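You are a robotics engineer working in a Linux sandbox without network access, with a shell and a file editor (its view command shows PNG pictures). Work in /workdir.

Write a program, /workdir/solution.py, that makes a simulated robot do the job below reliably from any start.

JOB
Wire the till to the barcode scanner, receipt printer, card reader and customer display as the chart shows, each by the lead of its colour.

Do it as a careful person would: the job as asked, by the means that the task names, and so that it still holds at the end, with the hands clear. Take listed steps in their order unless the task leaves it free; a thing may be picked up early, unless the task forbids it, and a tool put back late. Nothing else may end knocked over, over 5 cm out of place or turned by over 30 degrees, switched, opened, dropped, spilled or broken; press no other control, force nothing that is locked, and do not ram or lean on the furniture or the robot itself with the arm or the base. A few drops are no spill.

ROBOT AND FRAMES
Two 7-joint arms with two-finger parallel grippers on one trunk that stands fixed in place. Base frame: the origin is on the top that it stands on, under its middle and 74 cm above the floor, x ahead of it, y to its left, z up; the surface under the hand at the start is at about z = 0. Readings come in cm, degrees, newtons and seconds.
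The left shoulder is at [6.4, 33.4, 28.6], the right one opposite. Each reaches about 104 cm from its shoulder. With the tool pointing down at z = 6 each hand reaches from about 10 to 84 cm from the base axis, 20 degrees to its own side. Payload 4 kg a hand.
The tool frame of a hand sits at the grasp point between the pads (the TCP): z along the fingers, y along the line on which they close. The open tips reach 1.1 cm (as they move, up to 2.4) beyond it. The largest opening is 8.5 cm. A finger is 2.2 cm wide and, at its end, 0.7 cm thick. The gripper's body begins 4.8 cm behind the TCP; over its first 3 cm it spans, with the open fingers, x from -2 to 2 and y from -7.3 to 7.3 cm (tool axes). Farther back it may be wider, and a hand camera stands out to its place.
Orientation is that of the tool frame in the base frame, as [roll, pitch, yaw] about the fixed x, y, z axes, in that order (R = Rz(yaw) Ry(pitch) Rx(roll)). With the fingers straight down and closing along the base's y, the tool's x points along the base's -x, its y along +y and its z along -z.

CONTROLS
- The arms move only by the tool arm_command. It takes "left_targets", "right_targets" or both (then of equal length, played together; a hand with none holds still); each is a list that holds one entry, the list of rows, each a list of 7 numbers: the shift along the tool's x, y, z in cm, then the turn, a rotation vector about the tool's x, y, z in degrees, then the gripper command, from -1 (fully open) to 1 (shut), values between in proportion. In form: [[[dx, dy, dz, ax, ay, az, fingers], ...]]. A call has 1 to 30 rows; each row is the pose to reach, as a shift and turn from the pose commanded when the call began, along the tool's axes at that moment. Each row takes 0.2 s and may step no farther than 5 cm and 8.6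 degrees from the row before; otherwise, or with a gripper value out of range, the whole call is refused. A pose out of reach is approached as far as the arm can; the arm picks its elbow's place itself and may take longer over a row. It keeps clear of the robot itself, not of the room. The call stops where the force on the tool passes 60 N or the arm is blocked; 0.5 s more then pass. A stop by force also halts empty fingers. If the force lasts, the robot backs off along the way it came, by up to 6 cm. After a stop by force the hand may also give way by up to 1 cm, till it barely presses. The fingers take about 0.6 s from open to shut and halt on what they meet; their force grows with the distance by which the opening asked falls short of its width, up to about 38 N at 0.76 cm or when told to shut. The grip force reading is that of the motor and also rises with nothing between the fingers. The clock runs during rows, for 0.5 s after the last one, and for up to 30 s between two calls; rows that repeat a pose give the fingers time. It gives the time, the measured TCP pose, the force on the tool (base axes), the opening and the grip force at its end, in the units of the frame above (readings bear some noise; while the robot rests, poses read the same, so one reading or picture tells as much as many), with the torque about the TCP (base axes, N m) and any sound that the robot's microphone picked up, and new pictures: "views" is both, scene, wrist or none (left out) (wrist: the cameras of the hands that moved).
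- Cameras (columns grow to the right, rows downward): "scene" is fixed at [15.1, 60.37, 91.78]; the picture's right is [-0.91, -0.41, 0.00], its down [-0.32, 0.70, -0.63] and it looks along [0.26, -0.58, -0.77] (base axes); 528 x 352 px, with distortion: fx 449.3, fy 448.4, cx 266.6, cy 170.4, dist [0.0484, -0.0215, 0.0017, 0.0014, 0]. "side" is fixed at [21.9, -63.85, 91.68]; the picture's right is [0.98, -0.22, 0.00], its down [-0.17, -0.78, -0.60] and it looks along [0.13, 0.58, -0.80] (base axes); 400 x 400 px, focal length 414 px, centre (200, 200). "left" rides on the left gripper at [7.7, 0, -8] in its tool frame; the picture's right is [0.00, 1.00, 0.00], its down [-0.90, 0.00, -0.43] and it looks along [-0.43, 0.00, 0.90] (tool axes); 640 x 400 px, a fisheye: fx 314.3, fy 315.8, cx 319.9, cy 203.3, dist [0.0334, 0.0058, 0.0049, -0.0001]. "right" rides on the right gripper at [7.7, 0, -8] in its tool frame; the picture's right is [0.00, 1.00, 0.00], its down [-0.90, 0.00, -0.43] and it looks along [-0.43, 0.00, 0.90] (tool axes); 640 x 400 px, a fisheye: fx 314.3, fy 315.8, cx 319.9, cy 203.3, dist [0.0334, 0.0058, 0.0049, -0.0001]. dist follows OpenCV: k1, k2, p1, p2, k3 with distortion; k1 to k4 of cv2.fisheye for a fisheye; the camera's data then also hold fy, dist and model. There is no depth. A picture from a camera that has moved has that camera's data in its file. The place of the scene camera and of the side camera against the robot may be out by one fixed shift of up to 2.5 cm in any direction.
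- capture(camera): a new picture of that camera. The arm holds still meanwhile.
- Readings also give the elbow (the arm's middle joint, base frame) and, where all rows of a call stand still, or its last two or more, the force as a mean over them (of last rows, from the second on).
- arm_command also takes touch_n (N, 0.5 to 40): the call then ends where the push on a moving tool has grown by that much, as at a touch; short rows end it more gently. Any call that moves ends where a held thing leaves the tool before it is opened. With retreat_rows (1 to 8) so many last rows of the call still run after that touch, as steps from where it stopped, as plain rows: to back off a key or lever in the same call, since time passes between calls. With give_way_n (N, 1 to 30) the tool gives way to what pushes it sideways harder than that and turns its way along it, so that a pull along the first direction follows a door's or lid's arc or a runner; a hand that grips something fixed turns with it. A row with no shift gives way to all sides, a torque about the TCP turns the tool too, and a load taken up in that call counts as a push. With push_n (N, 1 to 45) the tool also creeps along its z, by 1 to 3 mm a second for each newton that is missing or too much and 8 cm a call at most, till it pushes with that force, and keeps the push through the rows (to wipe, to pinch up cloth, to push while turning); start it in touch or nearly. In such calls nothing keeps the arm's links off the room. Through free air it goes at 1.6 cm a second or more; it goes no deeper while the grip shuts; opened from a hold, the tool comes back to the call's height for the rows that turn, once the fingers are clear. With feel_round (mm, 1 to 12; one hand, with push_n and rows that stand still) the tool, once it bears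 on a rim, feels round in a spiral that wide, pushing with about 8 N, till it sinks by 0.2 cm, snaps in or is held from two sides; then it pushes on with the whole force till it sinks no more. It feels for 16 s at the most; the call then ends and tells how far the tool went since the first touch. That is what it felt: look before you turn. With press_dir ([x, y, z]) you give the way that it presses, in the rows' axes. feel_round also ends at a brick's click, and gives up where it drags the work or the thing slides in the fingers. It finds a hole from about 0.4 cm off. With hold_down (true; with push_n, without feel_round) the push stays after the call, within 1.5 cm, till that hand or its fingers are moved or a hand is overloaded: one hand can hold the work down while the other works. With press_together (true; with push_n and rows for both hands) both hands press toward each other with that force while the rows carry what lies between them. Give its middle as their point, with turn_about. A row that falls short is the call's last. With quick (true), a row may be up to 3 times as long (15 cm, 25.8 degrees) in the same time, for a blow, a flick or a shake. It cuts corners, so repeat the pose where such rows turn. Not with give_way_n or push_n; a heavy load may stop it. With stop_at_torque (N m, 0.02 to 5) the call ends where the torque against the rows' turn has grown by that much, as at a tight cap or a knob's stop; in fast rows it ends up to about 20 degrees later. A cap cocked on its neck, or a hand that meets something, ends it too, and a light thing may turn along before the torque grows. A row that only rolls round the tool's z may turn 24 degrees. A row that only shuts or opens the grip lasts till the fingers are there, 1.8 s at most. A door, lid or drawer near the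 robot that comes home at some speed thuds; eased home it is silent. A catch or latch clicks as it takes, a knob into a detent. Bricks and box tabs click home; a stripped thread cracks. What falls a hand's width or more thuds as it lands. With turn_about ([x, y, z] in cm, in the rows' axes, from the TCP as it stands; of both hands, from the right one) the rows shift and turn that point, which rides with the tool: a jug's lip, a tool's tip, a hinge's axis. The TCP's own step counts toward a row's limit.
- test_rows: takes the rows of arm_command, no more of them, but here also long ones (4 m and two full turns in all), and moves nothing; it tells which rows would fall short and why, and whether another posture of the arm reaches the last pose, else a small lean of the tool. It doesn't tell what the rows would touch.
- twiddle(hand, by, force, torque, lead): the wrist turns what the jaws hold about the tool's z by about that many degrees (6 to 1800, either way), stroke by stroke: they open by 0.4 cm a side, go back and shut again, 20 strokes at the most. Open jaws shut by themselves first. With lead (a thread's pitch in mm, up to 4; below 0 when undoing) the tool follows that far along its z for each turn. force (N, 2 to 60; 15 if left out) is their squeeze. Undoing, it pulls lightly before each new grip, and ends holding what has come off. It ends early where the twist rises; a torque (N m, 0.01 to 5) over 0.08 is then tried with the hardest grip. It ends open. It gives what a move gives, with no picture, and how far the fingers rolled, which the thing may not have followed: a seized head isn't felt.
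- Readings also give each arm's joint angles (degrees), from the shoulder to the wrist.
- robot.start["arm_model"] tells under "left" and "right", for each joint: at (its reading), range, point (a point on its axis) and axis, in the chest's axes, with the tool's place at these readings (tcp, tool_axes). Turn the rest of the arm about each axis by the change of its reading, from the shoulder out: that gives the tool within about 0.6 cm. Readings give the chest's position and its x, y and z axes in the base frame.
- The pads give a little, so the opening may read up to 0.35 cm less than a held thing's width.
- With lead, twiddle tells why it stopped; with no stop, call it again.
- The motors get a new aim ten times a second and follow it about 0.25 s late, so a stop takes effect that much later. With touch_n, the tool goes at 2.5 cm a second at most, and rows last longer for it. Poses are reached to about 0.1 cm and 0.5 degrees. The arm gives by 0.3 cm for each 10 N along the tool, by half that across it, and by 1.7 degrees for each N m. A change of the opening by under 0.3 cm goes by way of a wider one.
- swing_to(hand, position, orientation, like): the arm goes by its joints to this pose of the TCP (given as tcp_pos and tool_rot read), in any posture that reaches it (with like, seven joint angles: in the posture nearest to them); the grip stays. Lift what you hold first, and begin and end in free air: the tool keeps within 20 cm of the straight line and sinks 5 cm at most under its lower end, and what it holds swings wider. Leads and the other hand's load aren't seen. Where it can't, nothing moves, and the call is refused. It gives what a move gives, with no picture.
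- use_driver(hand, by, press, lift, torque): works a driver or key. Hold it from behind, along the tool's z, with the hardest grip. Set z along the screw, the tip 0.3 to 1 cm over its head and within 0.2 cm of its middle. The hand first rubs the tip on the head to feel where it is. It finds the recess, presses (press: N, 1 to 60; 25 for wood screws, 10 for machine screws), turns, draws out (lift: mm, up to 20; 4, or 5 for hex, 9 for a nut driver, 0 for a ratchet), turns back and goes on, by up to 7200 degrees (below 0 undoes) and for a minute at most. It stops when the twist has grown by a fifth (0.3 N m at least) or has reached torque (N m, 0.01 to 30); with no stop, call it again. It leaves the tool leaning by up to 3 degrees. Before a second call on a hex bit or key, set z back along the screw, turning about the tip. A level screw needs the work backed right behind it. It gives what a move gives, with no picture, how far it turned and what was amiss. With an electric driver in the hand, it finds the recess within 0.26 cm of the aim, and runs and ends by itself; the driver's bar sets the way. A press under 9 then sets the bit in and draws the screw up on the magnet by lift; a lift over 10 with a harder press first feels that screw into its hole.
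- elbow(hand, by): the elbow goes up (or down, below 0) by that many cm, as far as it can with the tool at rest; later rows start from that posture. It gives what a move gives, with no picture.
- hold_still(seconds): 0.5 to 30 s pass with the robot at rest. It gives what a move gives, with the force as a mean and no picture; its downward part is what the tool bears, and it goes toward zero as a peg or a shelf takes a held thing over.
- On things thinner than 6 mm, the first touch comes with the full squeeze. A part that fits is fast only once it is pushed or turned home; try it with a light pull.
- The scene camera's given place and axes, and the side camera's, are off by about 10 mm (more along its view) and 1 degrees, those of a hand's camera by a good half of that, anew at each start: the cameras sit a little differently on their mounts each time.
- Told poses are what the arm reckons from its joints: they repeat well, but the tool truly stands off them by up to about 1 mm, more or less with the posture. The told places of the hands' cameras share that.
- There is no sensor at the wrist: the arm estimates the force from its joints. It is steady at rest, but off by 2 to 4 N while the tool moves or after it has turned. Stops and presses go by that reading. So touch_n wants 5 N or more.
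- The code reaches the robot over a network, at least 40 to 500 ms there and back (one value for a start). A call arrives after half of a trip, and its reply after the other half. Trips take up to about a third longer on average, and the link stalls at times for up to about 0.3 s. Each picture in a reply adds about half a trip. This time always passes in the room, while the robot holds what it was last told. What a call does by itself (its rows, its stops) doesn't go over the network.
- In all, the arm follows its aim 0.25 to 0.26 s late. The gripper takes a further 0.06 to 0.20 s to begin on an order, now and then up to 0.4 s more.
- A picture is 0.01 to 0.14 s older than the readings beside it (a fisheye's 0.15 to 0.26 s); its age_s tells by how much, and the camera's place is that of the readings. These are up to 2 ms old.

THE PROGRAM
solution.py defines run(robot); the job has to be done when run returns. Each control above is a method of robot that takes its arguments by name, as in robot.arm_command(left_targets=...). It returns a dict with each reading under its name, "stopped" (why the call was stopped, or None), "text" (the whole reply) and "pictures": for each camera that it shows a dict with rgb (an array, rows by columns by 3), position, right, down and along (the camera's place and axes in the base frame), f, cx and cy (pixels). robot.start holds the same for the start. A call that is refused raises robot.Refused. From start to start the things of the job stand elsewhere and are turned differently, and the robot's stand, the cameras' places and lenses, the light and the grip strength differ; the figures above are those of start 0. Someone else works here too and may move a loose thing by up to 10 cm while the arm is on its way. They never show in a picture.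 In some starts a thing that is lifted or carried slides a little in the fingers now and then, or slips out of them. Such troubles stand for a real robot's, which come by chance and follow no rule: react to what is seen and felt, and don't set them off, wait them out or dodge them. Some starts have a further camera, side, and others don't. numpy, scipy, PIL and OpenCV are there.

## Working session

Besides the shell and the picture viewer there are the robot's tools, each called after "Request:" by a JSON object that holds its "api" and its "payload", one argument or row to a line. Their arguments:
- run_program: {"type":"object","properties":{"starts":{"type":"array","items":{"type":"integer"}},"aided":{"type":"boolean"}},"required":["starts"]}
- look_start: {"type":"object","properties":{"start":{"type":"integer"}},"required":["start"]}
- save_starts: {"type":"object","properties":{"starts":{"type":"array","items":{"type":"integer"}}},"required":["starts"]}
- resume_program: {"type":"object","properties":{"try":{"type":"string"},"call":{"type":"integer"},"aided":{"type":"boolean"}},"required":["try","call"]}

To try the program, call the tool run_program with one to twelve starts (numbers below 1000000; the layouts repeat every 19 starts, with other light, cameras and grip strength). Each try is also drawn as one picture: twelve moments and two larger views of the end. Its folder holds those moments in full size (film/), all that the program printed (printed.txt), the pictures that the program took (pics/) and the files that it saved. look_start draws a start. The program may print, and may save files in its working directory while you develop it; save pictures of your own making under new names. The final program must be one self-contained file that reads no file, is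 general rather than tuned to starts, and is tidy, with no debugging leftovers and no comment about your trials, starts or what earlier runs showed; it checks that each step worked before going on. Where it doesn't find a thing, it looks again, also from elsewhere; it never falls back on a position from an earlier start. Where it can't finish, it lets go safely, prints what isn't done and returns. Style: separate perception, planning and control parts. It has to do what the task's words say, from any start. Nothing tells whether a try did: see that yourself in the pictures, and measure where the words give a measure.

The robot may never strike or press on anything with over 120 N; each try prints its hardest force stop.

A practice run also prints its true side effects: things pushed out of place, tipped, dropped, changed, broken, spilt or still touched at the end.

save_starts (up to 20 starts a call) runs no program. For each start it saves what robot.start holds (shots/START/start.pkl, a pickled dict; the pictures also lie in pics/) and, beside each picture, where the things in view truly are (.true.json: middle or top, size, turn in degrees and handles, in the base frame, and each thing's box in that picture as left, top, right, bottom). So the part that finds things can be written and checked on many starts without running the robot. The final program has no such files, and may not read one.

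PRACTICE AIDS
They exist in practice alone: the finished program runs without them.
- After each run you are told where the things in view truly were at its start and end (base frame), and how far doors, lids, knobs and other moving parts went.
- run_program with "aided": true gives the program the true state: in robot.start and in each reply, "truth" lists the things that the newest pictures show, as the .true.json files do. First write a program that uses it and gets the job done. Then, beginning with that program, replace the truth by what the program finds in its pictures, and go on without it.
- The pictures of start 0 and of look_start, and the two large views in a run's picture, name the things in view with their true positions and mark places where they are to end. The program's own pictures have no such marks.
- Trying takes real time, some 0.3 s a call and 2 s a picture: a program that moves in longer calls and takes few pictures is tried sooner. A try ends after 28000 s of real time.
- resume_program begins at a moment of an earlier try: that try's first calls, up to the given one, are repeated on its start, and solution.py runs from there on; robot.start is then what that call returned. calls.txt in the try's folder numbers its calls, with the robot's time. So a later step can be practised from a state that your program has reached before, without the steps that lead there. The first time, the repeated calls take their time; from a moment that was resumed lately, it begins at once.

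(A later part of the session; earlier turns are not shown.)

```bash
cd /workdir; cat src/f_kin* src/g_gr* src/h_arms*
```

```text
# ======================================================================================
# Planning: postures of the arms
# ======================================================================================

SIDE = {"left": 1.0, "right": -1.0}
SHOULDER = np.array([6.0, 33.0, 28.6])
UPPER_ARM, FOREARM, WRIST_TO_TCP = 42.08, 31.43, 30.95
JOINT_LOW = np.array([-175.0, -126.0, -175.0, 2.0, -175.0, -117.0, -175.0])
JOINT_HIGH = np.array([175.0, 126.0, 175.0, 145.0, 175.0, 117.0, 175.0])
SWIVELS = np.arange(-50.0, 71.0, 5.0)       # of the elbow about the line from shoulder to wrist; + is outward
PARK, HUB = np.array([27.0, 45.0, 30.0]), np.array([34.0, 18.0, 34.0])      # for the left hand


def on_side(hand, point):
    return np.asarray(point, float) * (1.0, SIDE[hand], 1.0)


def other_hand(hand):
    return HANDS[1 - HANDS.index(hand)]


def mirrored(joints, bend):
    """The same posture with a bending joint folded the other way and its neighbours turned round."""
    joints = joints.copy()
    joints[:, bend] *= -1.0
    joints[:, [bend - 1, bend + 1]] += 180.0
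    return wrap(joints)


def postures(hand, pose):
    """All joint angles that reach the pose, and for each a cost that grows near the joints' limits."""
    side, shoulder = SIDE[hand], on_side(hand, SHOULDER)
    wrist = pose.p - WRIST_TO_TCP * pose.R[:, 2]
    span = np.linalg.norm(wrist - shoulder)
    if (not UPPER_ARM - FOREARM < span < UPPER_ARM + FOREARM
            or np.linalg.norm((pose.p - on_side(other_hand(hand), PARK))[:2]) < 20.0):
        return np.zeros((1, 7)), np.full(1, np.inf)
    axis = (wrist - shoulder) / span
    up = UP - axis[2] * axis
    up /= np.linalg.norm(up)
    along = (UPPER_ARM ** 2 - FOREARM ** 2 + span ** 2) / (2 * span)
    swivel = np.radians(SWIVELS)[:, None]
    elbow = shoulder + along * axis + np.sqrt(UPPER_ARM ** 2 - along ** 2) * (
        np.cos(swivel) * up + side * np.sin(swivel) * np.cross(up, axis))
    frame, angles = Rotation.identity(len(SWIVELS)), []
    for link in (elbow - shoulder, wrist - elbow, pose.R[:, 2]):
        x, y, z = frame.apply(link, inverse=True).T
        angles += [np.arctan2(y, x), np.arctan2(np.hypot(x, y), z)]
        frame = frame * Rotation.from_euler("ZY", np.column_stack(angles[-2:]))
    x, y, _ = frame.apply(-pose.R[:, 0], inverse=True).T
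    joints = np.degrees(np.column_stack(angles + [np.arctan2(y, x)])) * (-side, 1, side, 1, side, 1, side)
    for bend in (1, 5):
        joints = np.concatenate([joints, mirrored(joints, bend)])
    margin = np.minimum(joints - JOINT_LOW, JOINT_HIGH - joints) * (1, 1, 1, 2.5, 1, 1, 1)
    cost = np.sum(np.maximum(25.0 - margin, 0.0) ** 2, axis=1) / 100.0 + np.tile((SWIVELS - 10.0) ** 2 / 2500.0, 4)
    from_post = np.linalg.norm(np.linspace(elbow, wrist, 5)[..., :2], axis=-1).min(axis=0)
    allowed = (margin.min(axis=1) > 7.0) & np.tile((elbow[:, 2] > 32.0) & (from_post > 12.0), 4)
    return joints, np.where(allowed, cost, np.inf)


def plan_postures(hand, poses, start=None, near=None, end=None, spin=False):
    """The cheapest unbroken chain of postures through the poses, and its cost (inf if there is none).

    It joins on to the joint angles start and end, or else begins as close to near as is cheap.
    With spin, the hand may turn the long way round, as only an empty one can.
    """
    stages = [postures(hand, pose) for pose in poses]
    if start is not None:
        stages.insert(0, (np.array([start]), np.zeros(1)))
    if end is not None:
        stages[-1] = (np.array([end]), np.zeros(1))
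    total, choices = stages[0][1], []
    if near is not None:
        total = total + 0.01 * np.abs(stages[0][0] - near).sum(axis=1)
    for (before, _), (after, cost) in zip(stages, stages[1:]):
        change = np.abs(after[:, None] - before[None]) * (1, 1, 1, 1, 1, 1, 0.15 if spin else 1)
        totals = total + np.where(change.max(axis=2) < 60.0, np.sum(change ** 2, axis=2) / 2500.0, np.inf)
        choices.append(totals.argmin(axis=1))
        total = totals.min(axis=1) + cost
    picks = [total.argmin()]
    for choice in reversed(choices):
        picks.insert(0, choice[picks[0]])
    return [joints[pick] for (joints, _), pick in zip(stages, picks)][-len(poses):], float(total.min())


def line(start, goal):
    """Poses along the straight way, from the first after the start up to the goal."""
    way = start.step_to(goal)
    count = int(max(1, np.ceil(np.linalg.norm(way[:3]) / 12.0), np.ceil(np.linalg.norm(way[3:]) / 30.0)))
    return [start.nudged(way * k / count) for k in range(1, count + 1)]


def through(*poses):
    """The straight ways from each pose to the next as one list, the first pose included."""
    return [poses[0]] + [pose for a, b in zip(poses, poses[1:]) for pose in line(a, b)]


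def at_height(pose, z):
    return pose.shifted((z - pose.p[2]) * UP)


@dataclass
class Assignment:
    """A hand for a route, and the posture to begin it in."""
    hand: str
    joints: np.ndarray
    cost: float


def assign(route, now):
    """The hand that best follows the route, given both arms' joint angles now; None if neither can."""
    plans = {hand: plan_postures(hand, route, near=now[hand]) for hand in now}
    hand = min(plans, key=lambda h: plans[h][1])
    chain, cost = plans[hand]
    return Assignment(hand, chain[0], cost) if np.isfinite(cost) else None

# ======================================================================================
# Planning: grasps, routes and the order of work
# ======================================================================================

TRAVEL_HEIGHT = 18.0
STATIONS = (-0.35, -0.1, -0.7, -1.0, -1.3)      # of the pads along a plug that is to be plugged in
CROWDED = 0.12                                  # cm2 of other things that bar a grasp


@dataclass
class Grasp:
    """Where the pads close: a level frame on the desk, with x along what they grip."""
    frame: Pose
    width: float
    opening: float
    crowding: float = 0.0

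    @property
    def tool(self):
        gap = 0.2 if self.width > 1.0 else 0.07
        return tool_pose(self.frame.p + (finger_reach(self.width) + gap) * UP, self.frame.heading)


def footprint(plug, along=0.0):
    return level_pose(plug.pose.p * (1, 1, 0) + along * ahead(plug.pose.heading), plug.pose.heading)


def body_grasps(plug):
    """The grasps by which a plug can be plugged in, the best first."""
    width = plug.shape.width
    return [Grasp(footprint(plug, station), width, width + slack) for slack in (1.6, 1.1, 0.75) for station in STATIONS]


def handling_grasps(plug, cable):
    """All grasps by which a plug can be moved about: its body, its boot or cable, its tip."""
    shape = plug.shape
    rear = [Grasp(frame, 2 * CABLE_RADIUS, opening) for frame in cable for opening in (2.4, 1.6)]
    front = [Grasp(footprint(plug, station), shape.width, shape.width + 0.9) for station in (0.6, 1.2, 1.8)]
    return body_grasps(plug) + rear[:24] + front + rear[24:]


@cache
def hand_outline(opening):
    """Points on the edges of the fingers, the gripper's body and its camera, in the tool frame."""
    half, tip = opening / 2, finger_reach(opening)
    z, x, y = np.array([(-24.0, 4.6, 4.6), (-9.5, 4.0, 4.6), (-9.0, 2.0, 6.7), (-7.2, 2.0, max(6.7, half + 3.0)),
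                        (tip - 5.1, 1.9, half + 3.15), (tip - 4.3, 1.4, half + 2.8), (tip - 3.3, 1.1, half + 1.5),
                        (tip, 1.1, half + 0.75)]).T
    zs = np.r_[np.arange(z[0], -9.0, 2.0), np.arange(-9.0, tip, 0.5), tip]
    body = [np.column_stack([a * np.interp(zs, z, x), b * np.interp(zs, z, y), zs])
            for a, b in grid([-1, 1], [-1, -0.5, 0, 0.5, 1])]
    return np.concatenate(body + [grid([5.0, 7.5, 10.0], [-2.3, 0.0, 2.3], [-12.0, -9.0, -6.5])])


def room(bench, tool, opening):
    return bench.clearance(tool.carry(hand_outline(opening)))


def taken_area(views, frame, xs, ys, ignored=None):
    """How much of a patch of desk no view shows to be clear; the ignored colour counts as clear."""
    zs = np.arange(0.15, 2.6, 0.3)
    points = frame.carry(grid(np.arange(*xs, 0.2), np.arange(*ys, 0.12), zs))
    taken = np.ones(len(points), bool)
    for view in views:
        uv = view.project(points)
        thing = remap(view.things, uv) > 0.5
        if ignored is not None:
            thing &= remap(view.near_colour[ignored], uv) < 0.15
        taken &= thing | (remap(view.free, uv) < 0.99)
    return taken.reshape(-1, len(zs)).any(axis=1).sum() * 0.2 * 0.12


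def crowding(views, grasp, colour):
    """The area of things where the fingers come down, and of other leads where they close."""
    half, xs = grasp.opening / 2, (-PAD_HALF - 0.2, PAD_HALF + 0.21)
    inner = min(grasp.width / 2 + 0.25, half - 0.1) if grasp.width > 1.0 else 0.0
    return sum(taken_area(views, grasp.frame, xs, sorted(side * np.array(ys)), ignored)
               for side in (-1, 1) for ys, ignored in (((half - 0.05, half + 0.9), None), ((inner, half), colour)))


def rated(bench, views, grasps, colour):
    """Those of the grasps for which the hand has room, with their crowding."""
    for grasp in grasps:
        if room(bench, grasp.tool, grasp.opening) > 0.25:
            yield replace(grasp, crowding=crowding(views, grasp, colour))


def clear_grasp(bench, views, plug):
    """The best grasp for plugging in; None if the plug is hemmed in or a lead lies across it."""
    shape = plug.shape
    others = [view.sample(view.colour[c], plug.pose.carry(grid(np.arange(-1.0, shape.length / 2 + shape.tip, 0.1),
                                                               [0.0], [shape.height / 2]))).max()
              for c in COLOURS if c != plug.colour for view in views[:1]]
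    if max(others) > 0.6:
        return None
    return next((g for g in rated(bench, views, body_grasps(plug), plug.colour) if g.crowding < CROWDED), None)


def overhead_pose(plug):
    """The hand at travel height with its camera nearly straight above the plug."""
    return tool_pose(footprint(plug, 4.0).p + TRAVEL_HEIGHT * UP, plug.pose.heading)


def socket_view_pose(socket, aside=0.0, back=7.0, height=TRAVEL_HEIGHT, lean=15.0):
    """The hand before and above the socket, which it sees below its fingers."""
    spot = socket.p * (1, 1, 0) - back * ahead(socket.heading) + aside * leftward(socket.heading)
    return tool_pose(spot + height * UP, socket.heading, lean)


def plugging_route(plug, socket):
    """The tool's way from above the plug, down to it and on to the socket."""
    tool = body_grasps(plug)[0].tool
    home = seated_pose(socket) @ plug.pose.inverse() @ tool
    return through(overhead_pose(plug), tool, at_height(tool, 12.0), socket_view_pose(socket), home)


def task_cost(bench, plug, port, now):
    """How little it suits to put this plug into this port next."""
    socket, colour = bench.ports[port], plug.colour
    seat, task = seated_pose(socket), assign(plugging_route(plug, socket), now)
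    cost = 0.1 * min(task.cost if task else np.inf, 40.0) + 0.05 * np.linalg.norm(plug.pose.p - socket.p)
    if not any(room(bench, grasp.tool, grasp.opening) > 0.25 for grasp in body_grasps(plug)):
        cost += 4.0
    elif plug.view is not None and clear_grasp(bench, [plug.view], plug) is None:
        cost += 1.5
    if len(bench.open_ports(colour)) == 1:
        cost -= 10.0
    far_end = bench.ports[colour, DEVICE if port[1] == TILL else TILL]
    for other in bench.plugs:
        x, y, _ = seat.local(other.pose.p)
        if other.colour != colour:
            cost += np.exp(-(y / 3.0) ** 2 - (x / 12.0) ** 2)
        else:
            cost += 1.0 * (plug.pose.local(other.pose.p)[1] * seat.local(far_end.p)[1] < 0.0)
            cost -= 2.5 * (bench.clearance(other.pose.p[None]) < 7.0)
    return cost


def rated_spots(bench, views, plug, grasp, frames):
    """Places to which the grasp could take the plug, the clearest and nearest first: (frame, plug there)."""
    spots = []
    for frame in frames:
        there = replace(plug, pose=frame @ grasp.frame.inverse() @ plug.pose)
        space = min(room(bench, replace(grasp, frame=frame).tool, grasp.opening),
                    room(bench, body_grasps(there)[0].tool, 3.3) - 1.5)
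        if space > 0.5 and bench.before_row(there.pose.p):
            taken = (taken_area(views, footprint(there), (-2.6, 2.8), (-2.4, 2.4), plug.colour)
                     + taken_area(views, frame, (-1.4, 1.4), (-1.6, 1.6), plug.colour))
            spots.append((taken + 0.1 * np.linalg.norm(frame.p - grasp.frame.p), frame, there))
    return [(frame, there) for _, frame, there in sorted(spots, key=lambda spot: spot[0])]


def spots_before_till(bench):
    """Level frames all over the desk before the till, facing it."""
    centre = np.mean([bench.ports[colour, TILL].p for colour in COLOURS], axis=0) * (1, 1, 0)
    till = level_pose(centre, bench.ports[COLOURS[0], TILL].heading)
    return [till.nudged([x, y, 0, 0, 0, 0]) for x, y in grid(np.arange(-25.0, -8.0, 3.0), np.arange(-24.0, 25.0, 3.0))]


def shifting_route(plug, grasp, frame):
    """The tool's way to draw a plug out from under what lies on it, and to lay it down at the frame."""
    start, goal = grasp.tool, replace(grasp, frame=frame).tool
    draw = 3.0 if plug.pose.local(grasp.frame.p)[0] > 0.3 else -3.0
    lift = np.clip(0.35 * np.linalg.norm(goal.p - start.p), 2.0, 10.0) * UP
    return [start, start.shifted(draw * ahead(grasp.frame.heading) + 1.2 * UP), goal.shifted(lift), goal]


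def plan_shift(bench, views, plug, socket, now):
    """How to move a plug to where it can be taken to its socket: (grasp, route, assignment) or None."""
    grasps = rated(bench, views, handling_grasps(plug, trace_cable(views[0], plug)), plug.colour)
    for grasp in sorted(grasps, key=lambda g: max(g.crowding, CROWDED))[:8]:
        way = 1.0 if plug.pose.local(grasp.frame.p)[0] > 0.3 else -1.0
        nearby = [grasp.frame.nudged([way * x, y * x, 0, 0, 0, way * y * 30.0])
                  for x, y in grid(np.arange(4.0, 12.1, 1.0), np.arange(-0.75, 0.76, 0.25))]
        for frames in (nearby, spots_before_till(bench)):
            for frame, there in rated_spots(bench, views, plug, grasp, frames)[:6]:
                route = shifting_route(plug, grasp, frame)
                task = assign(through(at_height(route[0], TRAVEL_HEIGHT), *route), now)
                if task is not None and assign(plugging_route(there, socket), now) is not None:
                    return grasp, route, task
    return None


def plan_rake(bench, views, plug, now):
    """How to scrape a plug away from a front with the shut fingers: (route, assignment) or None."""
    socket = min(bench.ports.values(), key=lambda s: np.linalg.norm(s.p - plug.pose.p))
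    inward, options = ahead(socket.heading), []
    spots = [(footprint(plug, x).p, r) for x, r in ((0.0, plug.shape.width / 2), (-2.5, BOOT[2]))]
    spots += [(frame.p, CABLE_RADIUS) for frame in trace_cable(views[0], plug)[1:10:2]]
    for (rank, (spot, radius)), short in product(enumerate(spots), np.arange(0.0, 1.6, 0.15)):
        tips = spot + (radius + PAD_HALF + 0.25 - short) * inward + 0.3 * UP
        start = tool_pose(tips, socket.heading, 10.0).nudged([0, 0, -finger_reach(0.0), 0, 0, 0])
        if room(bench, start, 0.0) > 0.15:
            swept = taken_area(views, level_pose(spot, socket.heading), (-4.0, 2.8), (-1.0, 1.0), plug.colour)
            options.append((3.0 * short + 0.2 * rank + swept, start))
    pull = np.clip(8.0 - bench.clearance(plug.pose.p[None]), 3.0, 7.0)
    for _, start in sorted(options, key=lambda option: option[0])[:4]:
        route = [start, start.shifted(-pull * inward)]
        task = assign(through(at_height(start, TRAVEL_HEIGHT), *route), now)
        if task is not None:
            return route, task
    return None

# ======================================================================================
# Control: the arms
# ======================================================================================

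WIDE_OPEN = 8.54


class Setback(Exception):
    """A step that didn't work out; the job goes on from a fresh look."""


class Rig:
    """The robot: its two arms, its latest readings and what it has heard."""

    def __init__(self, robot):
        self.robot, self.reply, self.sounds = robot, robot.start, []
        self.arms = {hand: Arm(self, hand) for hand in HANDS}

    def call(self, control, **arguments):
        """Runs a control; True if it ran to its end."""
        try:
            self.reply = getattr(self.robot, control)(**arguments)
        except self.robot.Refused as refusal:
            raise Setback(f"{control} was refused: {refusal}") from None
        self.sounds.append(str(self.reply.get("heard") or ""))
        return not self.reply["stopped"]

    @property
    def joints(self):
        return {hand: arm.joints for hand, arm in self.arms.items()}

    def take(self, task, route):
        """The assigned arm, brought to the start of its route, with the other one out of the way."""
        arm, idle = self.arms[task.hand], self.arms[other_hand(task.hand)]
        if min(SIDE[task.hand] * (pose.p[1] - idle.pose.p[1]) for pose in [arm.pose, *route]) < 32.0:
            idle.park()
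        arm.travel(route[0], task.joints)
        return arm


class Arm:
    def __init__(self, rig, hand):
        self.rig, self.hand = rig, hand
        self.asked_opening = WIDE_OPEN
        self.camera = None

    def reading(self, name):
        return self.rig.reply[f"{self.hand}_{name}"]

    @property
    def pose(self):
        axes = Rotation.from_euler("xyz", self.reading("tool_rot"), degrees=True).as_matrix()
        return Pose(np.array(self.reading("tcp_pos"), float), axes)

    @property
    def joints(self):
        return np.array(self.reading("joint angles"), float)

    @property
    def opening(self):
        return self.reading("width")

    def move(self, goal=None, opening=None, step=2.0, rest=2, **options):
        """Straight to the goal, step cm a row, then rest rows still. False if it was stopped."""
        if opening is not None:
            self.asked_opening = opening
        fingers = float(np.clip(1.0 - 2.0 * self.asked_opening / WIDE_OPEN, -1.0, 1.0))
        way = np.zeros(6) if goal is None else self.pose.step_to(goal)
        count = max(np.linalg.norm(way[:3]) / step, np.linalg.norm(way[3:]) / 6.0)
        count = int(min(np.ceil(count), 30 - rest))
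        shares = [k / count for k in range(1, count + 1)] + [1.0] * rest
        rows = [[*map(float, way * share), fingers] for share in shares]
        return self.rig.call("arm_command", **{f"{self.hand}_targets": [rows], "views": "none", **options})

    def reach(self, goal, **options):
        """A move that has to arrive."""
        if not self.move(goal, **options) or np.linalg.norm(self.pose.p - goal.p) > 1.0:
            raise Setback(f"the {self.hand} hand was held up on its way")

    def swing(self, poses, chain):
        """By the joints along planned postures, in as few swings as keep the tool near its way."""
        for pose, joints, following in zip(poses, chain, [*chain[1:], None]):
            if following is None or np.abs(following - self.joints)[:6].max() > 45.0:
                angles = Rotation.from_matrix(pose.R).as_euler("xyz", degrees=True)
                if not self.rig.call("swing_to", hand=self.hand, position=pose.p.tolist(),
                                     orientation=angles.tolist(), like=joints.tolist()):
                    raise Setback(f"the {self.hand} arm was stopped: {self.rig.reply['stopped']}")

    def carry(self, goal, then=None):
        """Takes what the hand holds to the goal, in a posture from which it can go on to then."""
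        route = line(self.pose, goal) + [goal]
        chain, cost = plan_postures(self.hand, route + (line(goal, then) if then else []), start=self.joints)
        if not np.isfinite(cost):
            raise Setback(f"the {self.hand} arm has no way to carry this")
        self.swing(route, chain[:len(route)])

    def rise(self, z=TRAVEL_HEIGHT):
        if self.pose.p[2] < z - 1.0:
            self.move(at_height(self.pose, z), step=4.0, rest=0)

    def travel(self, goal, joints=None):
        """Takes the empty hand to a goal at travel height or above; it changes posture at its hub."""
        self.rise()
        route = line(self.pose, goal) + [goal] * 2
        chain, cost = plan_postures(self.hand, route, start=self.joints, end=joints, spin=True)
        if not np.isfinite(cost):
            hub = tool_pose(on_side(self.hand, HUB), SIDE[self.hand] * 30.0)
            route = through(hub, goal)
            chain, cost = plan_postures(self.hand, route, near=self.joints, end=joints, spin=True)
            if not np.isfinite(cost):
                raise Setback(f"the {self.hand} hand can't get to {goal.p.round()}")
            self.move(replace(self.pose, p=hub.p), step=4.0, rest=0)
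            self.swing(route[:1], chain[:1])
        self.swing(route, chain)

    def park(self):
        """Out to its own side, turned whichever way is least trouble."""
        spot = on_side(self.hand, PARK)
        if np.linalg.norm(self.pose.p - spot) > 3.0:
            self.rise()
            goals = [tool_pose(spot, heading) for heading in range(0, 360, 45)]
            self.travel(min(goals, key=lambda g: plan_postures(self.hand, line(self.pose, g), start=self.joints)[1]))

    def picture(self):
        self.move(views="wrist")
        return self.rig.reply["pictures"][self.hand]

    def look(self):
        return View(self.picture(), self.camera, self.opening)
```

```bash
cd /workdir; cat src/i_job* src/z_debug*; cat dev/util.py dev/tdet.py dev/pics.py
```

```text
# ======================================================================================
# Control: the job
# ======================================================================================

MOST_STEPS = 40


class Wiring:
    def __init__(self, robot):
        self.rig, self.bench = Rig(robot), Bench()
        self.failures = Counter()

    # ---- finding things ----

    def look_from(self, pose):
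        """A view by the hand that gets there best; None if neither does."""
        task = assign([pose], self.rig.joints)
        return None if task is None else self.rig.take(task, [pose]).look()

    def first_look(self, arm):
        """Looks over the hand's half of the desk, and finds the camera's place from the fingers."""
        shots = [(self.rig.robot.start["pictures"][arm.hand], arm.pose)]
        for place in ((30.0, 22.0, 24.0), (26.0, 26.0, 20.0), (30.0, 18.0, 30.0)):
            arm.travel(tool_pose(on_side(arm.hand, place), 0.0, 8.0))
            shots.insert(0, (arm.picture(), arm.pose))
            arm.camera = calibrate_camera(shots)
            if arm.camera is not None:
                return View(shots[0][0], arm.camera, arm.opening)
        raise Setback(f"the {arm.hand} camera doesn't show its fingers clearly")

    def survey(self):
        """Finds the eight sockets and which of them belong together."""
        bench = self.bench
        for arm in sorted(self.rig.arms.values(), key=lambda arm: abs(arm.pose.p[1])):
            view = self.first_look(arm)
            bench.note_sockets(view)
            bench.note_plugs(view)
        looked = []
        for _ in range(16):
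            if bench.work_out_wiring():
                return
            looked.append(next_row_view(bench, looked))
            view = self.look_from(looked[-1])
            print("row view", looked[-1].p.round(), len(bench.sockets), view is not None)
            if view is not None:
                bench.note_sockets(view)
        raise Setback("the sockets and their labels weren't all found")

    def search_plugs(self, enough):
        """Looks over the desk before the row until enough() says so."""
        till = self.bench.ports[COLOURS[0], TILL]
        for aside, back in ((0, 14), (22, 14), (-22, 14), (10, 26), (-10, 26), (42, 14), (-42, 14), (8, 6), (-8, 6)):
            if enough():
                return
            view = self.look_from(socket_view_pose(till, aside, back, height=24.0, lean=-5.0))
            if view is not None:
                self.bench.note_plugs(view)

    def check_ports(self):
        """Looks at every plugged port, and reopens those whose plug isn't home."""
        for port in sorted(self.bench.filled, key=lambda port: self.bench.ports[port].p[1]):
            self.look_from(socket_view_pose(self.bench.ports[port], 0.0, -3.0 + 9.0, 22.0, -10.0))

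    # ---- taking a plug ----

    def look_down_on(self, arm, plug):
        """The plug as the hand sees it now from above."""
        self.bench.note_plugs(arm.look())
        for seen in self.bench.plugs:
            way = plug.pose.step_to(seen.pose)
            if seen.colour == plug.colour and seen is not plug and np.linalg.norm(way[:3]) < 2.5 and abs(way[5]) < 25.0:
                return seen
        self.bench.forget(plug)
        raise Setback(f"the {plug.colour} plug isn't where it was")

    def close_on(self, arm, grasp):
        arm.reach(at_height(grasp.tool, 6.0), opening=grasp.opening, step=3.0)
        arm.reach(grasp.tool, step=0.5, touch_n=10.0)
        arm.move(opening=0.0, rest=1)

    def pick(self, arm, plug, grasp):
        """Grips the plug's body after a closer look; gives the plug in the tool frame."""
        arm.reach(at_height(grasp.tool, 8.5), opening=grasp.opening)
        views = [plug.view, arm.look()]
        seen = fit_plug(views[1:], plug, ON_DESK)
        if seen.score < 0.55 or np.linalg.norm(seen.pose.p - plug.pose.p) > 0.8:
            self.bench.note_plugs(views[1])
            raise Setback(f"the {plug.colour} plug has moved")
        plug = fit_plug(views, seen, ON_DESK)
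        lie = fit_plug(views, plug, (1.0, 1.0, 0.5, 0.0 if plug.shape.round else 20.0, 20.0, 20.0))
        grasp = clear_grasp(self.bench, views, plug) or grasp
        print("  lie", plug.pose.step_to(lie.pose).round(2), round(plug.score, 2), round(lie.score, 2), "crowd", round(grasp.crowding, 2), round(grasp.opening, 2), plug.pose.local(grasp.frame.p).round(2))
        self.close_on(arm, grasp)
        if not -0.4 < arm.opening - grasp.width < 0.15:
            raise Setback(f"the grip on the {plug.colour} plug is {arm.opening} cm wide")
        x, _, z = arm.pose.local(plug.pose.p)
        arm.look()
        return Plug(plug.colour, Pose(np.array([x, 0.0, z]), turn([0.0, 180.0, 0.0])))

    def free(self, plug, port):
        """Moves a plug that can't be taken to its socket from where it lies."""
        bench, views, now = self.bench, [plug.view], self.rig.joints
        cornered = not any(room(bench, grasp.tool, grasp.opening) > 0.25 for grasp in body_grasps(plug))
        rake = plan_rake(bench, views, plug, now) if cornered else None
        shift = None if rake else plan_shift(bench, views, plug, bench.ports[port], now)
        if rake:
            (start, end), task = rake
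            print("  rake", start.p.round(2), end.p.round(2), task.hand)
            arm = self.rig.take(task, [at_height(start, TRAVEL_HEIGHT), end])
            arm.reach(start.shifted(2.5 * UP), opening=0.0, step=3.0)
            arm.move(start, step=0.4, touch_n=6.0)
            arm.move(end, step=0.6, touch_n=15.0)
            arm.move(arm.pose.shifted(0.4 * (start.p - end.p) / np.linalg.norm(start.p - end.p)), rest=0)
            arm.move(at_height(arm.pose, 8.0), opening=0.5, rest=0)
        elif shift:
            grasp, route, task = shift
            print("  shift", plug.pose.step_to(grasp.frame).round(1), grasp.opening, round(grasp.crowding, 2), grasp.frame.p.round(1), route[-1].p.round(1), task.hand)
            arm = self.rig.take(task, [at_height(route[0], TRAVEL_HEIGHT), *route])
            self.close_on(arm, grasp)
            print("  width", arm.opening)
            if arm.opening < 0.1:
                raise Setback(f"the fingers missed the {plug.colour} lead")
            arm.reach(route[1], step=0.8, rest=0)
            arm.reach(route[2], step=1.5, rest=0)
            arm.move(route[3].shifted(0.1 * UP), step=0.6, touch_n=8.0)
            arm.move(opening=arm.opening + 1.2, rest=1)
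            plug = replace(plug, pose=route[3] @ route[0].inverse() @ plug.pose)
        else:
            raise Setback(f"there is no way to get at the {plug.colour} plug")
        view = self.look_from(overhead_pose(plug))
        if view is not None:
            bench.note_plugs(view)

    # ---- plugging in ----

    def sight_socket(self, arm, port):
        """Measures the port's socket anew from above."""
        socket = self.bench.ports[port]
        seen = measure_socket(arm.look(), socket)
        print("  sight", socket.p.round(2), round(socket.heading, 1), seen and (seen.p.round(2), round(seen.heading, 1), round(seen.error, 2)))
        if seen is not None and port[1] == DEVICE:
            self.bench.ports[port] = combined(socket, seen)

    def line_up(self, arm, held, socket):
        """Brings the plug before the socket, and measures the hole from there."""
        front = seated_pose(socket, held.shape.tip + 1.4) @ held.pose.inverse()
        arm.reach(front.nudged([0.0, 0.3 * arm.camera.true.p[1], 0.0, 0.0, 0.0, 0.0]), step=1.5)
        view = arm.look()
        seen = measure_between_fingers(view, socket, replace(held, pose=view.tool @ held.pose))
        print("  line up", seen and seated_pose(socket).step_to(seated_pose(seen)).round(2))
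        if seen is None:
            raise Setback(f"the {held.colour} plug's socket isn't where it was")
        return seen

    def push_home(self, arm, held, socket):
        """Pushes the plug in until it snaps; a loose device first slides back against the rail."""
        for short, step in ((held.shape.tip + 0.3, 0.5), (held.shape.tip - 0.3, 0.2)):
            arm.move(seated_pose(socket, short) @ held.pose.inverse(), step=step)
        way = arm.pose.R.T @ ahead(socket.heading)
        for _ in range(4):
            before = arm.pose
            arm.move(rest=8, push_n=20.0, press_dir=way.tolist())
            print("  push", seated_pose(socket).step_to(arm.pose @ held.pose).round(2), arm.reading("contact_force"), self.rig.sounds[-1])
            if "snap" in self.rig.sounds[-1]:
                return True
            if np.linalg.norm(arm.pose.p - before.p) < 0.15:
                break
        return False

    def plug_in(self, arm, held, port):
        bench, socket = self.bench, self.bench.ports[port]
        arm.reach(at_height(arm.pose, 12.0), step=2.0, rest=0)
        arm.carry(socket_view_pose(socket, 3.0), then=seated_pose(socket) @ held.pose.inverse())
        self.sight_socket(arm, port)
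        socket = bench.ports[port]
        arm.reach(seated_pose(socket, 3.5).shifted(5.0 * UP) @ held.pose.inverse(), step=3.0, rest=0)
        socket = self.line_up(arm, held, socket)
        if not self.push_home(arm, held, socket):
            arm.look()
            arm.move(arm.pose.shifted(-9.0 * ahead(socket.heading)), step=1.0)
            raise Setback("no snap")
        home = arm.pose @ held.pose
        bench.ports[port] = replace(socket, p=socket.p + ((home.p - seated_pose(socket).p) * (1, 1, 0)))
        bench.filled.add(port)
        arm.move(opening=held.shape.width + 1.2, rest=1)
        arm.move(arm.pose.shifted(6.0 * UP - 0.8 * ahead(socket.heading)), step=2.0, rest=0)
        arm.move(socket_view_pose(socket, 0.0, 9.0, 22.0, -8.0), step=4.0, rest=0)
        bench.note_plugs(arm.look())

    def connect(self, plug, port):
        """One step toward having this plug in this port."""
        route = plugging_route(plug, self.bench.ports[port])
        task = assign(route, self.rig.joints)
        print(port, plug.pose.p.round(1), round(plug.pose.heading), task and (task.hand, round(task.cost, 1), task.joints.round()))
        if task is None:
            view = self.look_from(overhead_pose(plug))
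            return self.free(plug if view is None else fit_plug([view], plug, ON_DESK), port)
        arm = self.rig.take(task, route)
        plug = self.look_down_on(arm, plug)
        grasp = clear_grasp(self.bench, [plug.view], plug)
        if grasp is None:
            return self.free(plug, port)
        held = self.pick(arm, plug, grasp)
        self.bench.forget(plug)
        self.plug_in(arm, held, port)

    def let_go(self):
        for arm in self.rig.arms.values():
            if arm.asked_opening == 0.0:
                if arm.opening > 0.15:
                    arm.move(at_height(arm.pose, 2.7), step=1.0, touch_n=8.0)
                arm.move(opening=arm.opening + 1.2, rest=1)
            arm.rise()

    def step(self):
        bench = self.bench

        def tasks():
            return [(plug, port) for plug in bench.plugs for port in bench.open_ports(plug.colour)]

        def all_known():
            return len(bench.plugs) >= len(bench.open_ports())

        self.search_plugs(all_known)
        if not tasks():
            raise Setback("no loose plug is in sight")
        plug, port = min(tasks(), key=lambda t: task_cost(bench, *t, self.rig.joints) + 3.0 * self.failures[t[1]])
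        try:
            self.connect(plug, port)
        except Setback:
            self.failures[port] += 1
            raise

    def work(self):
        self.survey()
        for port, s in self.bench.ports.items():
            print(port, s.p.round(2), round(s.heading, 1), round(s.error, 2))
        for _ in range(16):
            if not self.bench.open_ports():
                return self.check_ports()
            try:
                self.step()
            except Setback as setback:
                print("  SETBACK", setback)
                self.let_go()
                if sum(self.failures.values()) > 4 or "no loose" in str(setback):
                    return


def next_row_view(bench, looked):
    """From where to look next along the row of appliances, as far as its line is known."""
    if not bench.sockets:
        return tool_pose((28.0, 0.0, 24.0), 35.0 * (len(looked) % 3 - 1), 10.0)
    best = min(bench.sockets, key=lambda s: s.error)
    row = replace(best, heading=float(np.median([s.heading for s in bench.sockets])))
    good = [seated_pose(row).local(s.p)[1] for s in bench.sockets if s.error < 0.12]
    known = [seated_pose(row).local(s.p)[1] for s in bench.sockets]
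    before = [seated_pose(row).local(pose.p)[1] for pose in looked]

    def need(aside):
        unseen = min([abs(aside - y) for y in good] + [12.0])
        beyond = max(aside - max(known), min(known) - aside, 0.0)
        return unseen - 0.7 * max(beyond - 10.0, 0.0) - sum(max(14.0 - abs(aside - y), 0.0) for y in before)

    return socket_view_pose(row, max(np.arange(-90.0, 91.0, 2.0), key=need), back=9.0)


def run(robot):
    job = Wiring(robot)
    try:
        job.work()
    except Setback as setback:
        print("Stopped:", setback)
    job.let_go()
    print("open:", job.bench.open_ports())


import pickle as _pk, time as _t, traceback as _tb
_run = run
class _Spy:
    def __init__(s, r):
        s.r = r; s.start = r.start; s.Refused = r.Refused; s.log = [s.slim(r.start, 'start', {})]
    def slim(s, rep, name, kw):
        d = {k: v for k, v in rep.items() if k != 'pictures'}
        d['pictures'] = {h: {k: v for k, v in p.items() if k != 'rgb'} for h, p in (rep.get('pictures') or {}).items()}
        d['call'] = (name, kw); d['wall'] = _t.time()
        return d
    def __getattr__(s, name):
        def f(**kw):
            rep = getattr(s.r, name)(**kw); s.log.append(s.slim(rep, name, kw))
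            if rep.get('heard') or rep['stopped']: _print(f'      #{len(s.log)-1}', name, rep.get('heard'), rep['stopped'])
            return rep
        return f
_print = print
_spy = None
def print(*a): _print(f'#{len(_spy.log)-1}', *a)
def run(robot):
    global _spy
    np.set_printoptions(suppress=True, linewidth=200)
    _spy = _Spy(robot); t0 = _t.time()
    try:
        _run(_spy)
    except Exception:
        _print(_tb.format_exc())
    _print('wall', round(_t.time() - t0), 'cpu', round(_t.process_time()), 'sim', _spy.log[-1]['time'], 'calls', len(_spy.log), 'pics', sum(len(r['pictures']) for r in _spy.log))
    _pk.dump(_spy.log, open('slim.pkl', 'wb'))
import sys,pickle,time; sys.path[:0]=['dev']
from sol import *
def tp(r,h): return Pose(np.array(r[h+'_tcp_pos']),Rotation.from_euler('xyz',r[h+'_tool_rot'],degrees=True).as_matrix())
def views(L,h,cam=None):
    R=[r for r in L if r.get('pictures') and h in r['pictures']]
    cam=cam or calibrate_camera([(r['pictures'][h],tp(r,h)) for r in R if r[h+'_width']>8.4][:6])
    V=[View(r['pictures'][h],cam,r[h+'_width']) for r in R]
    for v,r in zip(V,R): v.reply=r
    return V
def load(run): return pickle.load(open(f'runs/{run}/log.pkl','rb'))
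NM={FLAT:'F',BLOCK:'B',BARREL:'O'}
def overlay(v,pl,sc=6,r=42):
    c=np.round(v.project(pl.pose.p)).astype(int); r=int(3.3*314/v.distance(pl.pose.p)); sc=400/(2*r)
    M=np.array([[-sc,0,200+sc*c[0]],[0,-sc,200+sc*c[1]]])
    im=cv2.warpAffine((255*(v.rgb[...,::-1]/255)**.8).astype(np.uint8),M,(400,400),flags=cv2.INTER_CUBIC)
    for part in plug_parts(pl.shape):
        uv=v.project(pl.pose.carry(part))@M[:,:2].T+M[:,2]
        cv2.polylines(im,[cv2.convexHull((uv*16).astype(np.int32))],True,(255,0,255),1,cv2.LINE_AA,4)
    return im
def montage(ims,cols,out='/tmp/a.png'):
    ims=list(ims)
    while len(ims)%cols: ims.append(np.zeros_like(ims[0]))
    cv2.imwrite(out,np.vstack([np.hstack(ims[i:i+cols]) for i in range(0,len(ims),cols)]))
import glob,os
def slim(run):
    n,_,s=str(run).partition("s"); d=glob.glob(f"runs/{int(n):03d}_start{s or chr(42)}")[0]
    L=pickle.load(open(d+'/slim.pkl','rb')); files=sorted(glob.glob(d+'/pics/*.png'))
    files=[f for f in files if not os.path.basename(f).startswith('000_')]
    for i,r in enumerate(L):
        for h,p in r['pictures'].items():
            f=f'{d}/pics/000_{h}.png' if i==0 else files.pop(0)
            assert h in os.path.basename(f),(f,h,i)
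            p['file']=f
    return L
def rgbify(L):
    for r in L:
        for p in r['pictures'].values():
            if os.path.exists(p['file']): p['rgb']=cv2.imread(p['file'])[...,::-1].copy()
    return L
def allviews(run):
    L=rgbify(slim(run)); V={}
    for h in HANDS:
        R=[(i,r) for i,r in enumerate(L) if h in r['pictures'] and 'rgb' in r['pictures'][h]]
        if len(R)<2: continue
        cam=calibrate_camera([(r['pictures'][h],tp(r,h)) for i,r in R if r[h+'_width']>8.4][:3])
        for i,r in R:
            v=View(r['pictures'][h],cam,r[h+'_width']); v.reply=r; v.hand=h; V[i]=v
    return L,dict(sorted(V.items()))
from util import *
# detection statistics against truth: tdet.py run...
def true_plugs(r):
    out=[]
    for t in r.get('truth') or []:
        if t['name'].endswith(' plug'):
            out.append((t['name'].split()[0],np.array(t['centre']),t))
    return out
if __name__=='__main__':
  ims=[]
  for run in sys.argv[1:]:
    L,V=allviews(run)
    for i,v in V.items():
        if i==0: continue
        T=true_plugs(v.reply)
        for c in COLOURS:
            fits=[fit_plug([v],g,ON_DESK) for g in plug_guesses(v,c)]
            used=set()
            for cc,p,t in T:
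                if cc!=c or p[2]>1.5: continue
                h=t['yaw']+90
                near=[f for f in fits if np.linalg.norm(f.pose.p[:2]-p[:2])<1.2]
                used|=set(map(id,near))
                pl=Plug(c,level_pose(p,h))
                if not shows(v,pl): continue
                good=[f for f in near if abs(wrap(f.pose.heading-h))<25]; bad=[f for f in near if f not in good]
                g=max(good,key=lambda f:f.score,default=None); b=max([f.score for f in bad],default=0)
                flag=g is None or g.score<0.75 or b>g.score-0.15
                if flag: ims.append(overlay(v,g or pl)); cv2.putText(ims[-1],f'{run}#{i} {g and round(g.score,2)} {b:.2f}',(5,20),0,.7,(0,255,255),2)
                if flag or '-v' in os.environ.get('O',''): print(run,i,c,g and (round(g.score,2),pl.pose.step_to(g.pose).round(2)[[0,1,5]]),round(b,2),t['tilt'],p[2],round(v.distance(p)))
            for f in fits:
                if id(f) not in used and f.score>0.55 and not any(cc==c and in_line(v,f.pose.p,p) for cc,p,t in T):
                    print('  false',run,i,c,f.pose.p.round(1),round(f.score,2)); ims.append(overlay(v,f)); cv2.putText(ims[-1],f'F {run}#{i} {f.score:.2f}',(5,20),0,.7,(0,0,255),2)
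  if ims: montage([cv2.resize(i,(270,270)) for i in ims[:36]],6)
from util import *
# pics.py run cols scale calls...
L=slim(sys.argv[1]); cols=int(sys.argv[2]); sc=float(sys.argv[3]); ims=[]
ids=[int(a) for a in sys.argv[4:] if '-' not in a]+[i for a in sys.argv[4:] if '-' in a for i in range(int(a.split('-')[0]),min(len(L),int(a.split('-')[1])+1))]
for i in sorted(ids):
    for h,p in L[i]['pictures'].items():
        if not os.path.exists(p['file']): continue
        im=cv2.imread(p['file'])
        if h in HANDS: im=im[::-1,::-1]
        im=cv2.resize((255*(im/255)**.8).astype(np.uint8),(int(640*sc),int(400*sc)),interpolation=cv2.INTER_CUBIC if sc>1 else cv2.INTER_AREA)
        cv2.putText(im,f'#{i} {h}',(5,18),0,0.6,(0,255,255),2); ims.append(im)
montage(ims,cols)
```

View /workdir/start0/pics/000_scene.png

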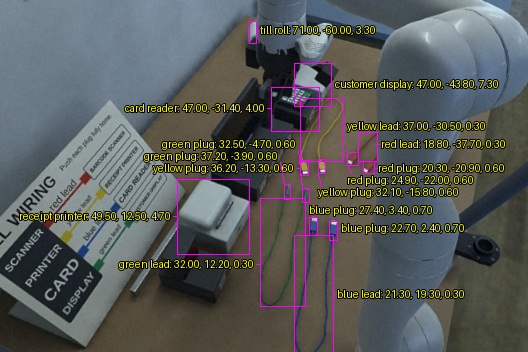

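```bash
cd /workdir; ls runs/008_start12 runs/008_start12/film | head -40; cat runs/008_start12/printed.txt | cut -c1-220; ls runs/*.png 2>/dev/null
```

```text
runs/008_start12:
calls.txt
film
film.png
pics
printed.txt
slim.pkl
solution.py

runs/008_start12/film:
00_0s.png
01_38s.png
02_67s.png
03_99s.png
04_125s.png
05_163s.png
06_222s.png
07_275s.png
08_342s.png
09_428s.png
10_563s.png
11_669s.png
#9 row view [34. 56. 18.] 8 True
#12 row view [ 32. -37.  18.] 8 True
#18 row view [32. 25. 18.] 8 True
#18 ('red', 'till') [42.83  7.13  2.81] -0.0 0.08
#18 ('red', 'device') [40.62 45.04  2.8 ] -0.2 0.06
#18 ('yellow', 'till') [42.84 18.72  2.8 ] -0.0 0.07
#18 ('yellow', 'device') [42.81 32.51  2.8 ] 0.9 0.07
#18 ('blue', 'till') [42.85 12.9   2.79] -0.0 0.07
#18 ('blue', 'device') [ 40.56 -11.28   2.8 ] 5.8 0.09
#18 ('green', 'till') [42.84  1.34  2.8 ] -0.0 0.09
#18 ('green', 'device') [ 42.8  -24.51   2.79] -0.3 0.07
#18 ('red', 'till') [27.2  1.9  0.6] 94 ('left', 4.0, array([ 38.,  15., -17., 116.,   6.,  50.,  28.]))
#26   lie [-0.08  0.    0.19  0.65 -1.93  0.09] 0.95 0.95 crowd 0.0 3.3 [-0.35  0.   -0.55]
#33   sight [42.83  7.13  2.81] -0.0 (array([42.84,  7.09,  2.8 ]), 0.2, np.float64(0.07))
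#36   line up [ 0.04 -0.03 -0.    0.    0.    0.  ]
      #39 arm_command snap None
#39   push [-0.02 -0.04  0.01  0.11  1.2  -0.57] [-20.8, 2.6, 6.7] snap
#43 ('red', 'device') [22.   2.   0.6] 75 ('left', 12.9, array([ 41.,  12., -20., 120.,   6.,  49.,  41.]))
#47   lie [-0.09  0.    0.24  1.28 -0.88  0.19] 0.95 0.95 crowd 0.0 3.3 [-0.35  0.   -0.55]
#52   SETBACK the left arm has no way to carry this
#57 ('red', 'device') [21.6  2.4  0.5] 81 ('left', 12.8, array([ 40.,  11., -22., 121.,   6.,  48.,  33.]))
#61   lie [-0.09 -0.    0.23  0.33 -0.81  0.05] 0.95 0.95 crowd 0.0 3.3 [-0.35  0.   -0.55]
#70   sight [40.62 45.04  2.8 ] -0.2 (array([40.66, 45.07,  2.81]), -0.2, np.float64(0.07))
#73   line up [ 0.04 -0.01 -0.    0.    0.    0.  ]
#76   push [ 1.39  0.04 -0.02 -0.1   0.1   0.2 ] [-7.7, 0.3, 2.6] 
      #77 arm_command snap None
#77   push [ 2.22  0.04 -0.02 -0.1   0.9   0.  ] [-20.1, -1.2, 6.1] snap
#81 ('yellow', 'device') [35.7  0.9  0.6] 89 ('left', 10.2, array([ 60.,  23.,  23., 104., -11.,  54.,  59.]))
#87   lie [-0.1  -0.    0.24  0.01 -2.18 -0.06] 0.93 0.94 crowd 0.0 3.3 [-0.35  0.   -0.55]
#95   sight [42.81 32.51  2.8 ] 0.9 (array([42.82, 32.51,  2.8 ]), 0.1, np.float64(0.06))
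#98   line up [ 0.07 -0.01 -0.    0.    0.   -0.  ]
      #101 arm_command snap None
#101   push [-0.09  0.01  0.    0.1   0.9  -0.39] [-19.2, 0.5, 5.6] snap
#105 ('yellow', 'till') [40.6  2.2  0.6] -13 ('right', 2.5, array([ 32.,  35., -16.,  83.,  10.,  63., 117.]))
#113   lie [-0.03 -0.    0.07 -0.46 -1.04 -0.06] 0.95 0.95 crowd 0.0 3.3 [-1.   -0.   -0.55]
#120   sight [42.84 18.72  2.8 ] -0.0 (array([42.82, 18.65,  2.81]), 0.8, np.float64(0.07))
#123   line up [ 0.11 -0.05 -0.    0.    0.    0.  ]
#126   push [-0.79  0.22 -0.21 -0.31  1.5   0.74] [-20.1, -4.5, 2.5] 
#127   push [-0.76  0.29 -0.35 -0.22  1.7   1.04] [-20.3, -1.8, 0.7] 
#129   SETBACK no snap
      #130 arm_command None stopped in row 3 (right hand): the force on the tool changed by as much as was asked; the commanded pose now lies on the row's line, as far along as the tool got
#134 ('yellow', 'till') [33.9 19.   0.6] 0 ('right', 1.4, array([ 50.,  48., -19.,  59.,  15.,  76., 113.]))
#136   shift [-5.9  0.2 -0.6  0.   0.  -9. ] 1.6 0.12 [27.9 19.   0. ] [24.4 22.6  2.4] right
#140   width 0.23
#147 ('yellow', 'till') [29.5 19.7  0.6] -27 ('right', 0.7, array([ 55.,  43., -14.,  68.,  10.,  70.,  84.]))
#151   lie [-0.24 -0.02  0.5  -2.28 -6.07 -0.46] 0.91 0.94 crowd 0.0 3.3 [-1.3   0.   -0.55]
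#158   sight [42.84 18.72  2.8 ] -0.0 (array([42.93, 18.71,  2.81]), -1.0, np.float64(0.07))
#161   line up [ 0.13 -0.02 -0.    0.    0.    0.  ]
#164   push [-0.7   0.15 -0.15 -0.4   1.3   0.24] [-20.1, -5.4, 2.8] 
      #165 arm_command snap None
#165   push [ 0.09  0.03 -0.37 -0.41  1.8   0.34] [-19.3, -5.0, -1.0] snap
#169 ('green', 'till') [39.  24.6  0.6] -70 ('right', 2.7, array([ 51.,  52., -18.,  49.,  14.,  80.,  45.]))
#171   shift [-5.  -0.1 -0.6  0.   0.   3. ] 2.4 0.05 [37.3 29.4  0. ] [31.9 32.5  2.4] left
#179   width 0.21
      #182 arm_command None stopped in row 5 (left hand): the force on the tool changed by as much as was asked; the commanded pose now lies on the row's line, as far along as the tool got
#186 ('blue', 'till') [28.9 10.5  0.7] -121 ('right', 3.9, array([ 56.,  27., -10.,  97.,   5.,  57.,  -9.]))
#189   shift [-3.  -0.  -0.7  0.   0.   3. ] 2.4 0.12 [28.3 14.7  0. ] [27.  19.6  2.4] right
#193   width 0.61
#200 ('blue', 'till') [29.  10.7  0.7] -122 ('right', 2.1, array([ 49.,  28., -20.,  96.,  11.,  58., -15.]))
#204   lie [-0.03  0.    0.06  0.44 -1.24  0.06] 0.97 0.97 crowd 0.0 3.2 [-0.35  0.   -0.7 ]
#211   sight [42.85 12.9   2.79] -0.0 (array([42.93, 12.91,  2.79]), -0.6, np.float64(0.07))
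#214   line up [ 0.15  0.   -0.    0.    0.    0.  ]
      #217 arm_command snap None
#217   push [-0.14  0.02 -0.02 -0.5   1.3   0.34] [-19.6, -3.2, 2.9] snap
#221 ('blue', 'device') [26.5 15.6  0.7] -107 ('right', 4.5, array([ 50.,  33., -26.,  89.,  16.,  62.,  -8.]))
#225   lie [ 0.   -0.    0.01 -0.37  1.91 -0.04] 0.97 0.97 crowd 0.05 3.2 [-0.7  0.  -0.7]
#232   sight [ 40.56 -11.28   2.8 ] 5.8 (array([ 40.62, -11.28,   2.78]), 5.3, np.float64(0.07))
#235   line up [ 0.09 -0.02 -0.    0.    0.   -0.  ]
      #238 arm_command snap None
#238   push [1.49 0.04 0.01 0.2  0.3  0.01] [-5.2, -0.3, 1.8] snap
#242 ('green', 'till') [35.6 26.9  0.6] -66 ('left', 10.2, array([ -33.,   23.,  -66.,  119., -154.,  -54.,   19.]))
#248   SETBACK the green plug isn't where it was
#278   SETBACK no loose plug is in sight
#278 open: [('green', 'till'), ('green', 'device')]
wall 1517 cpu 72 sim 668.7 calls 279 pics 72
```

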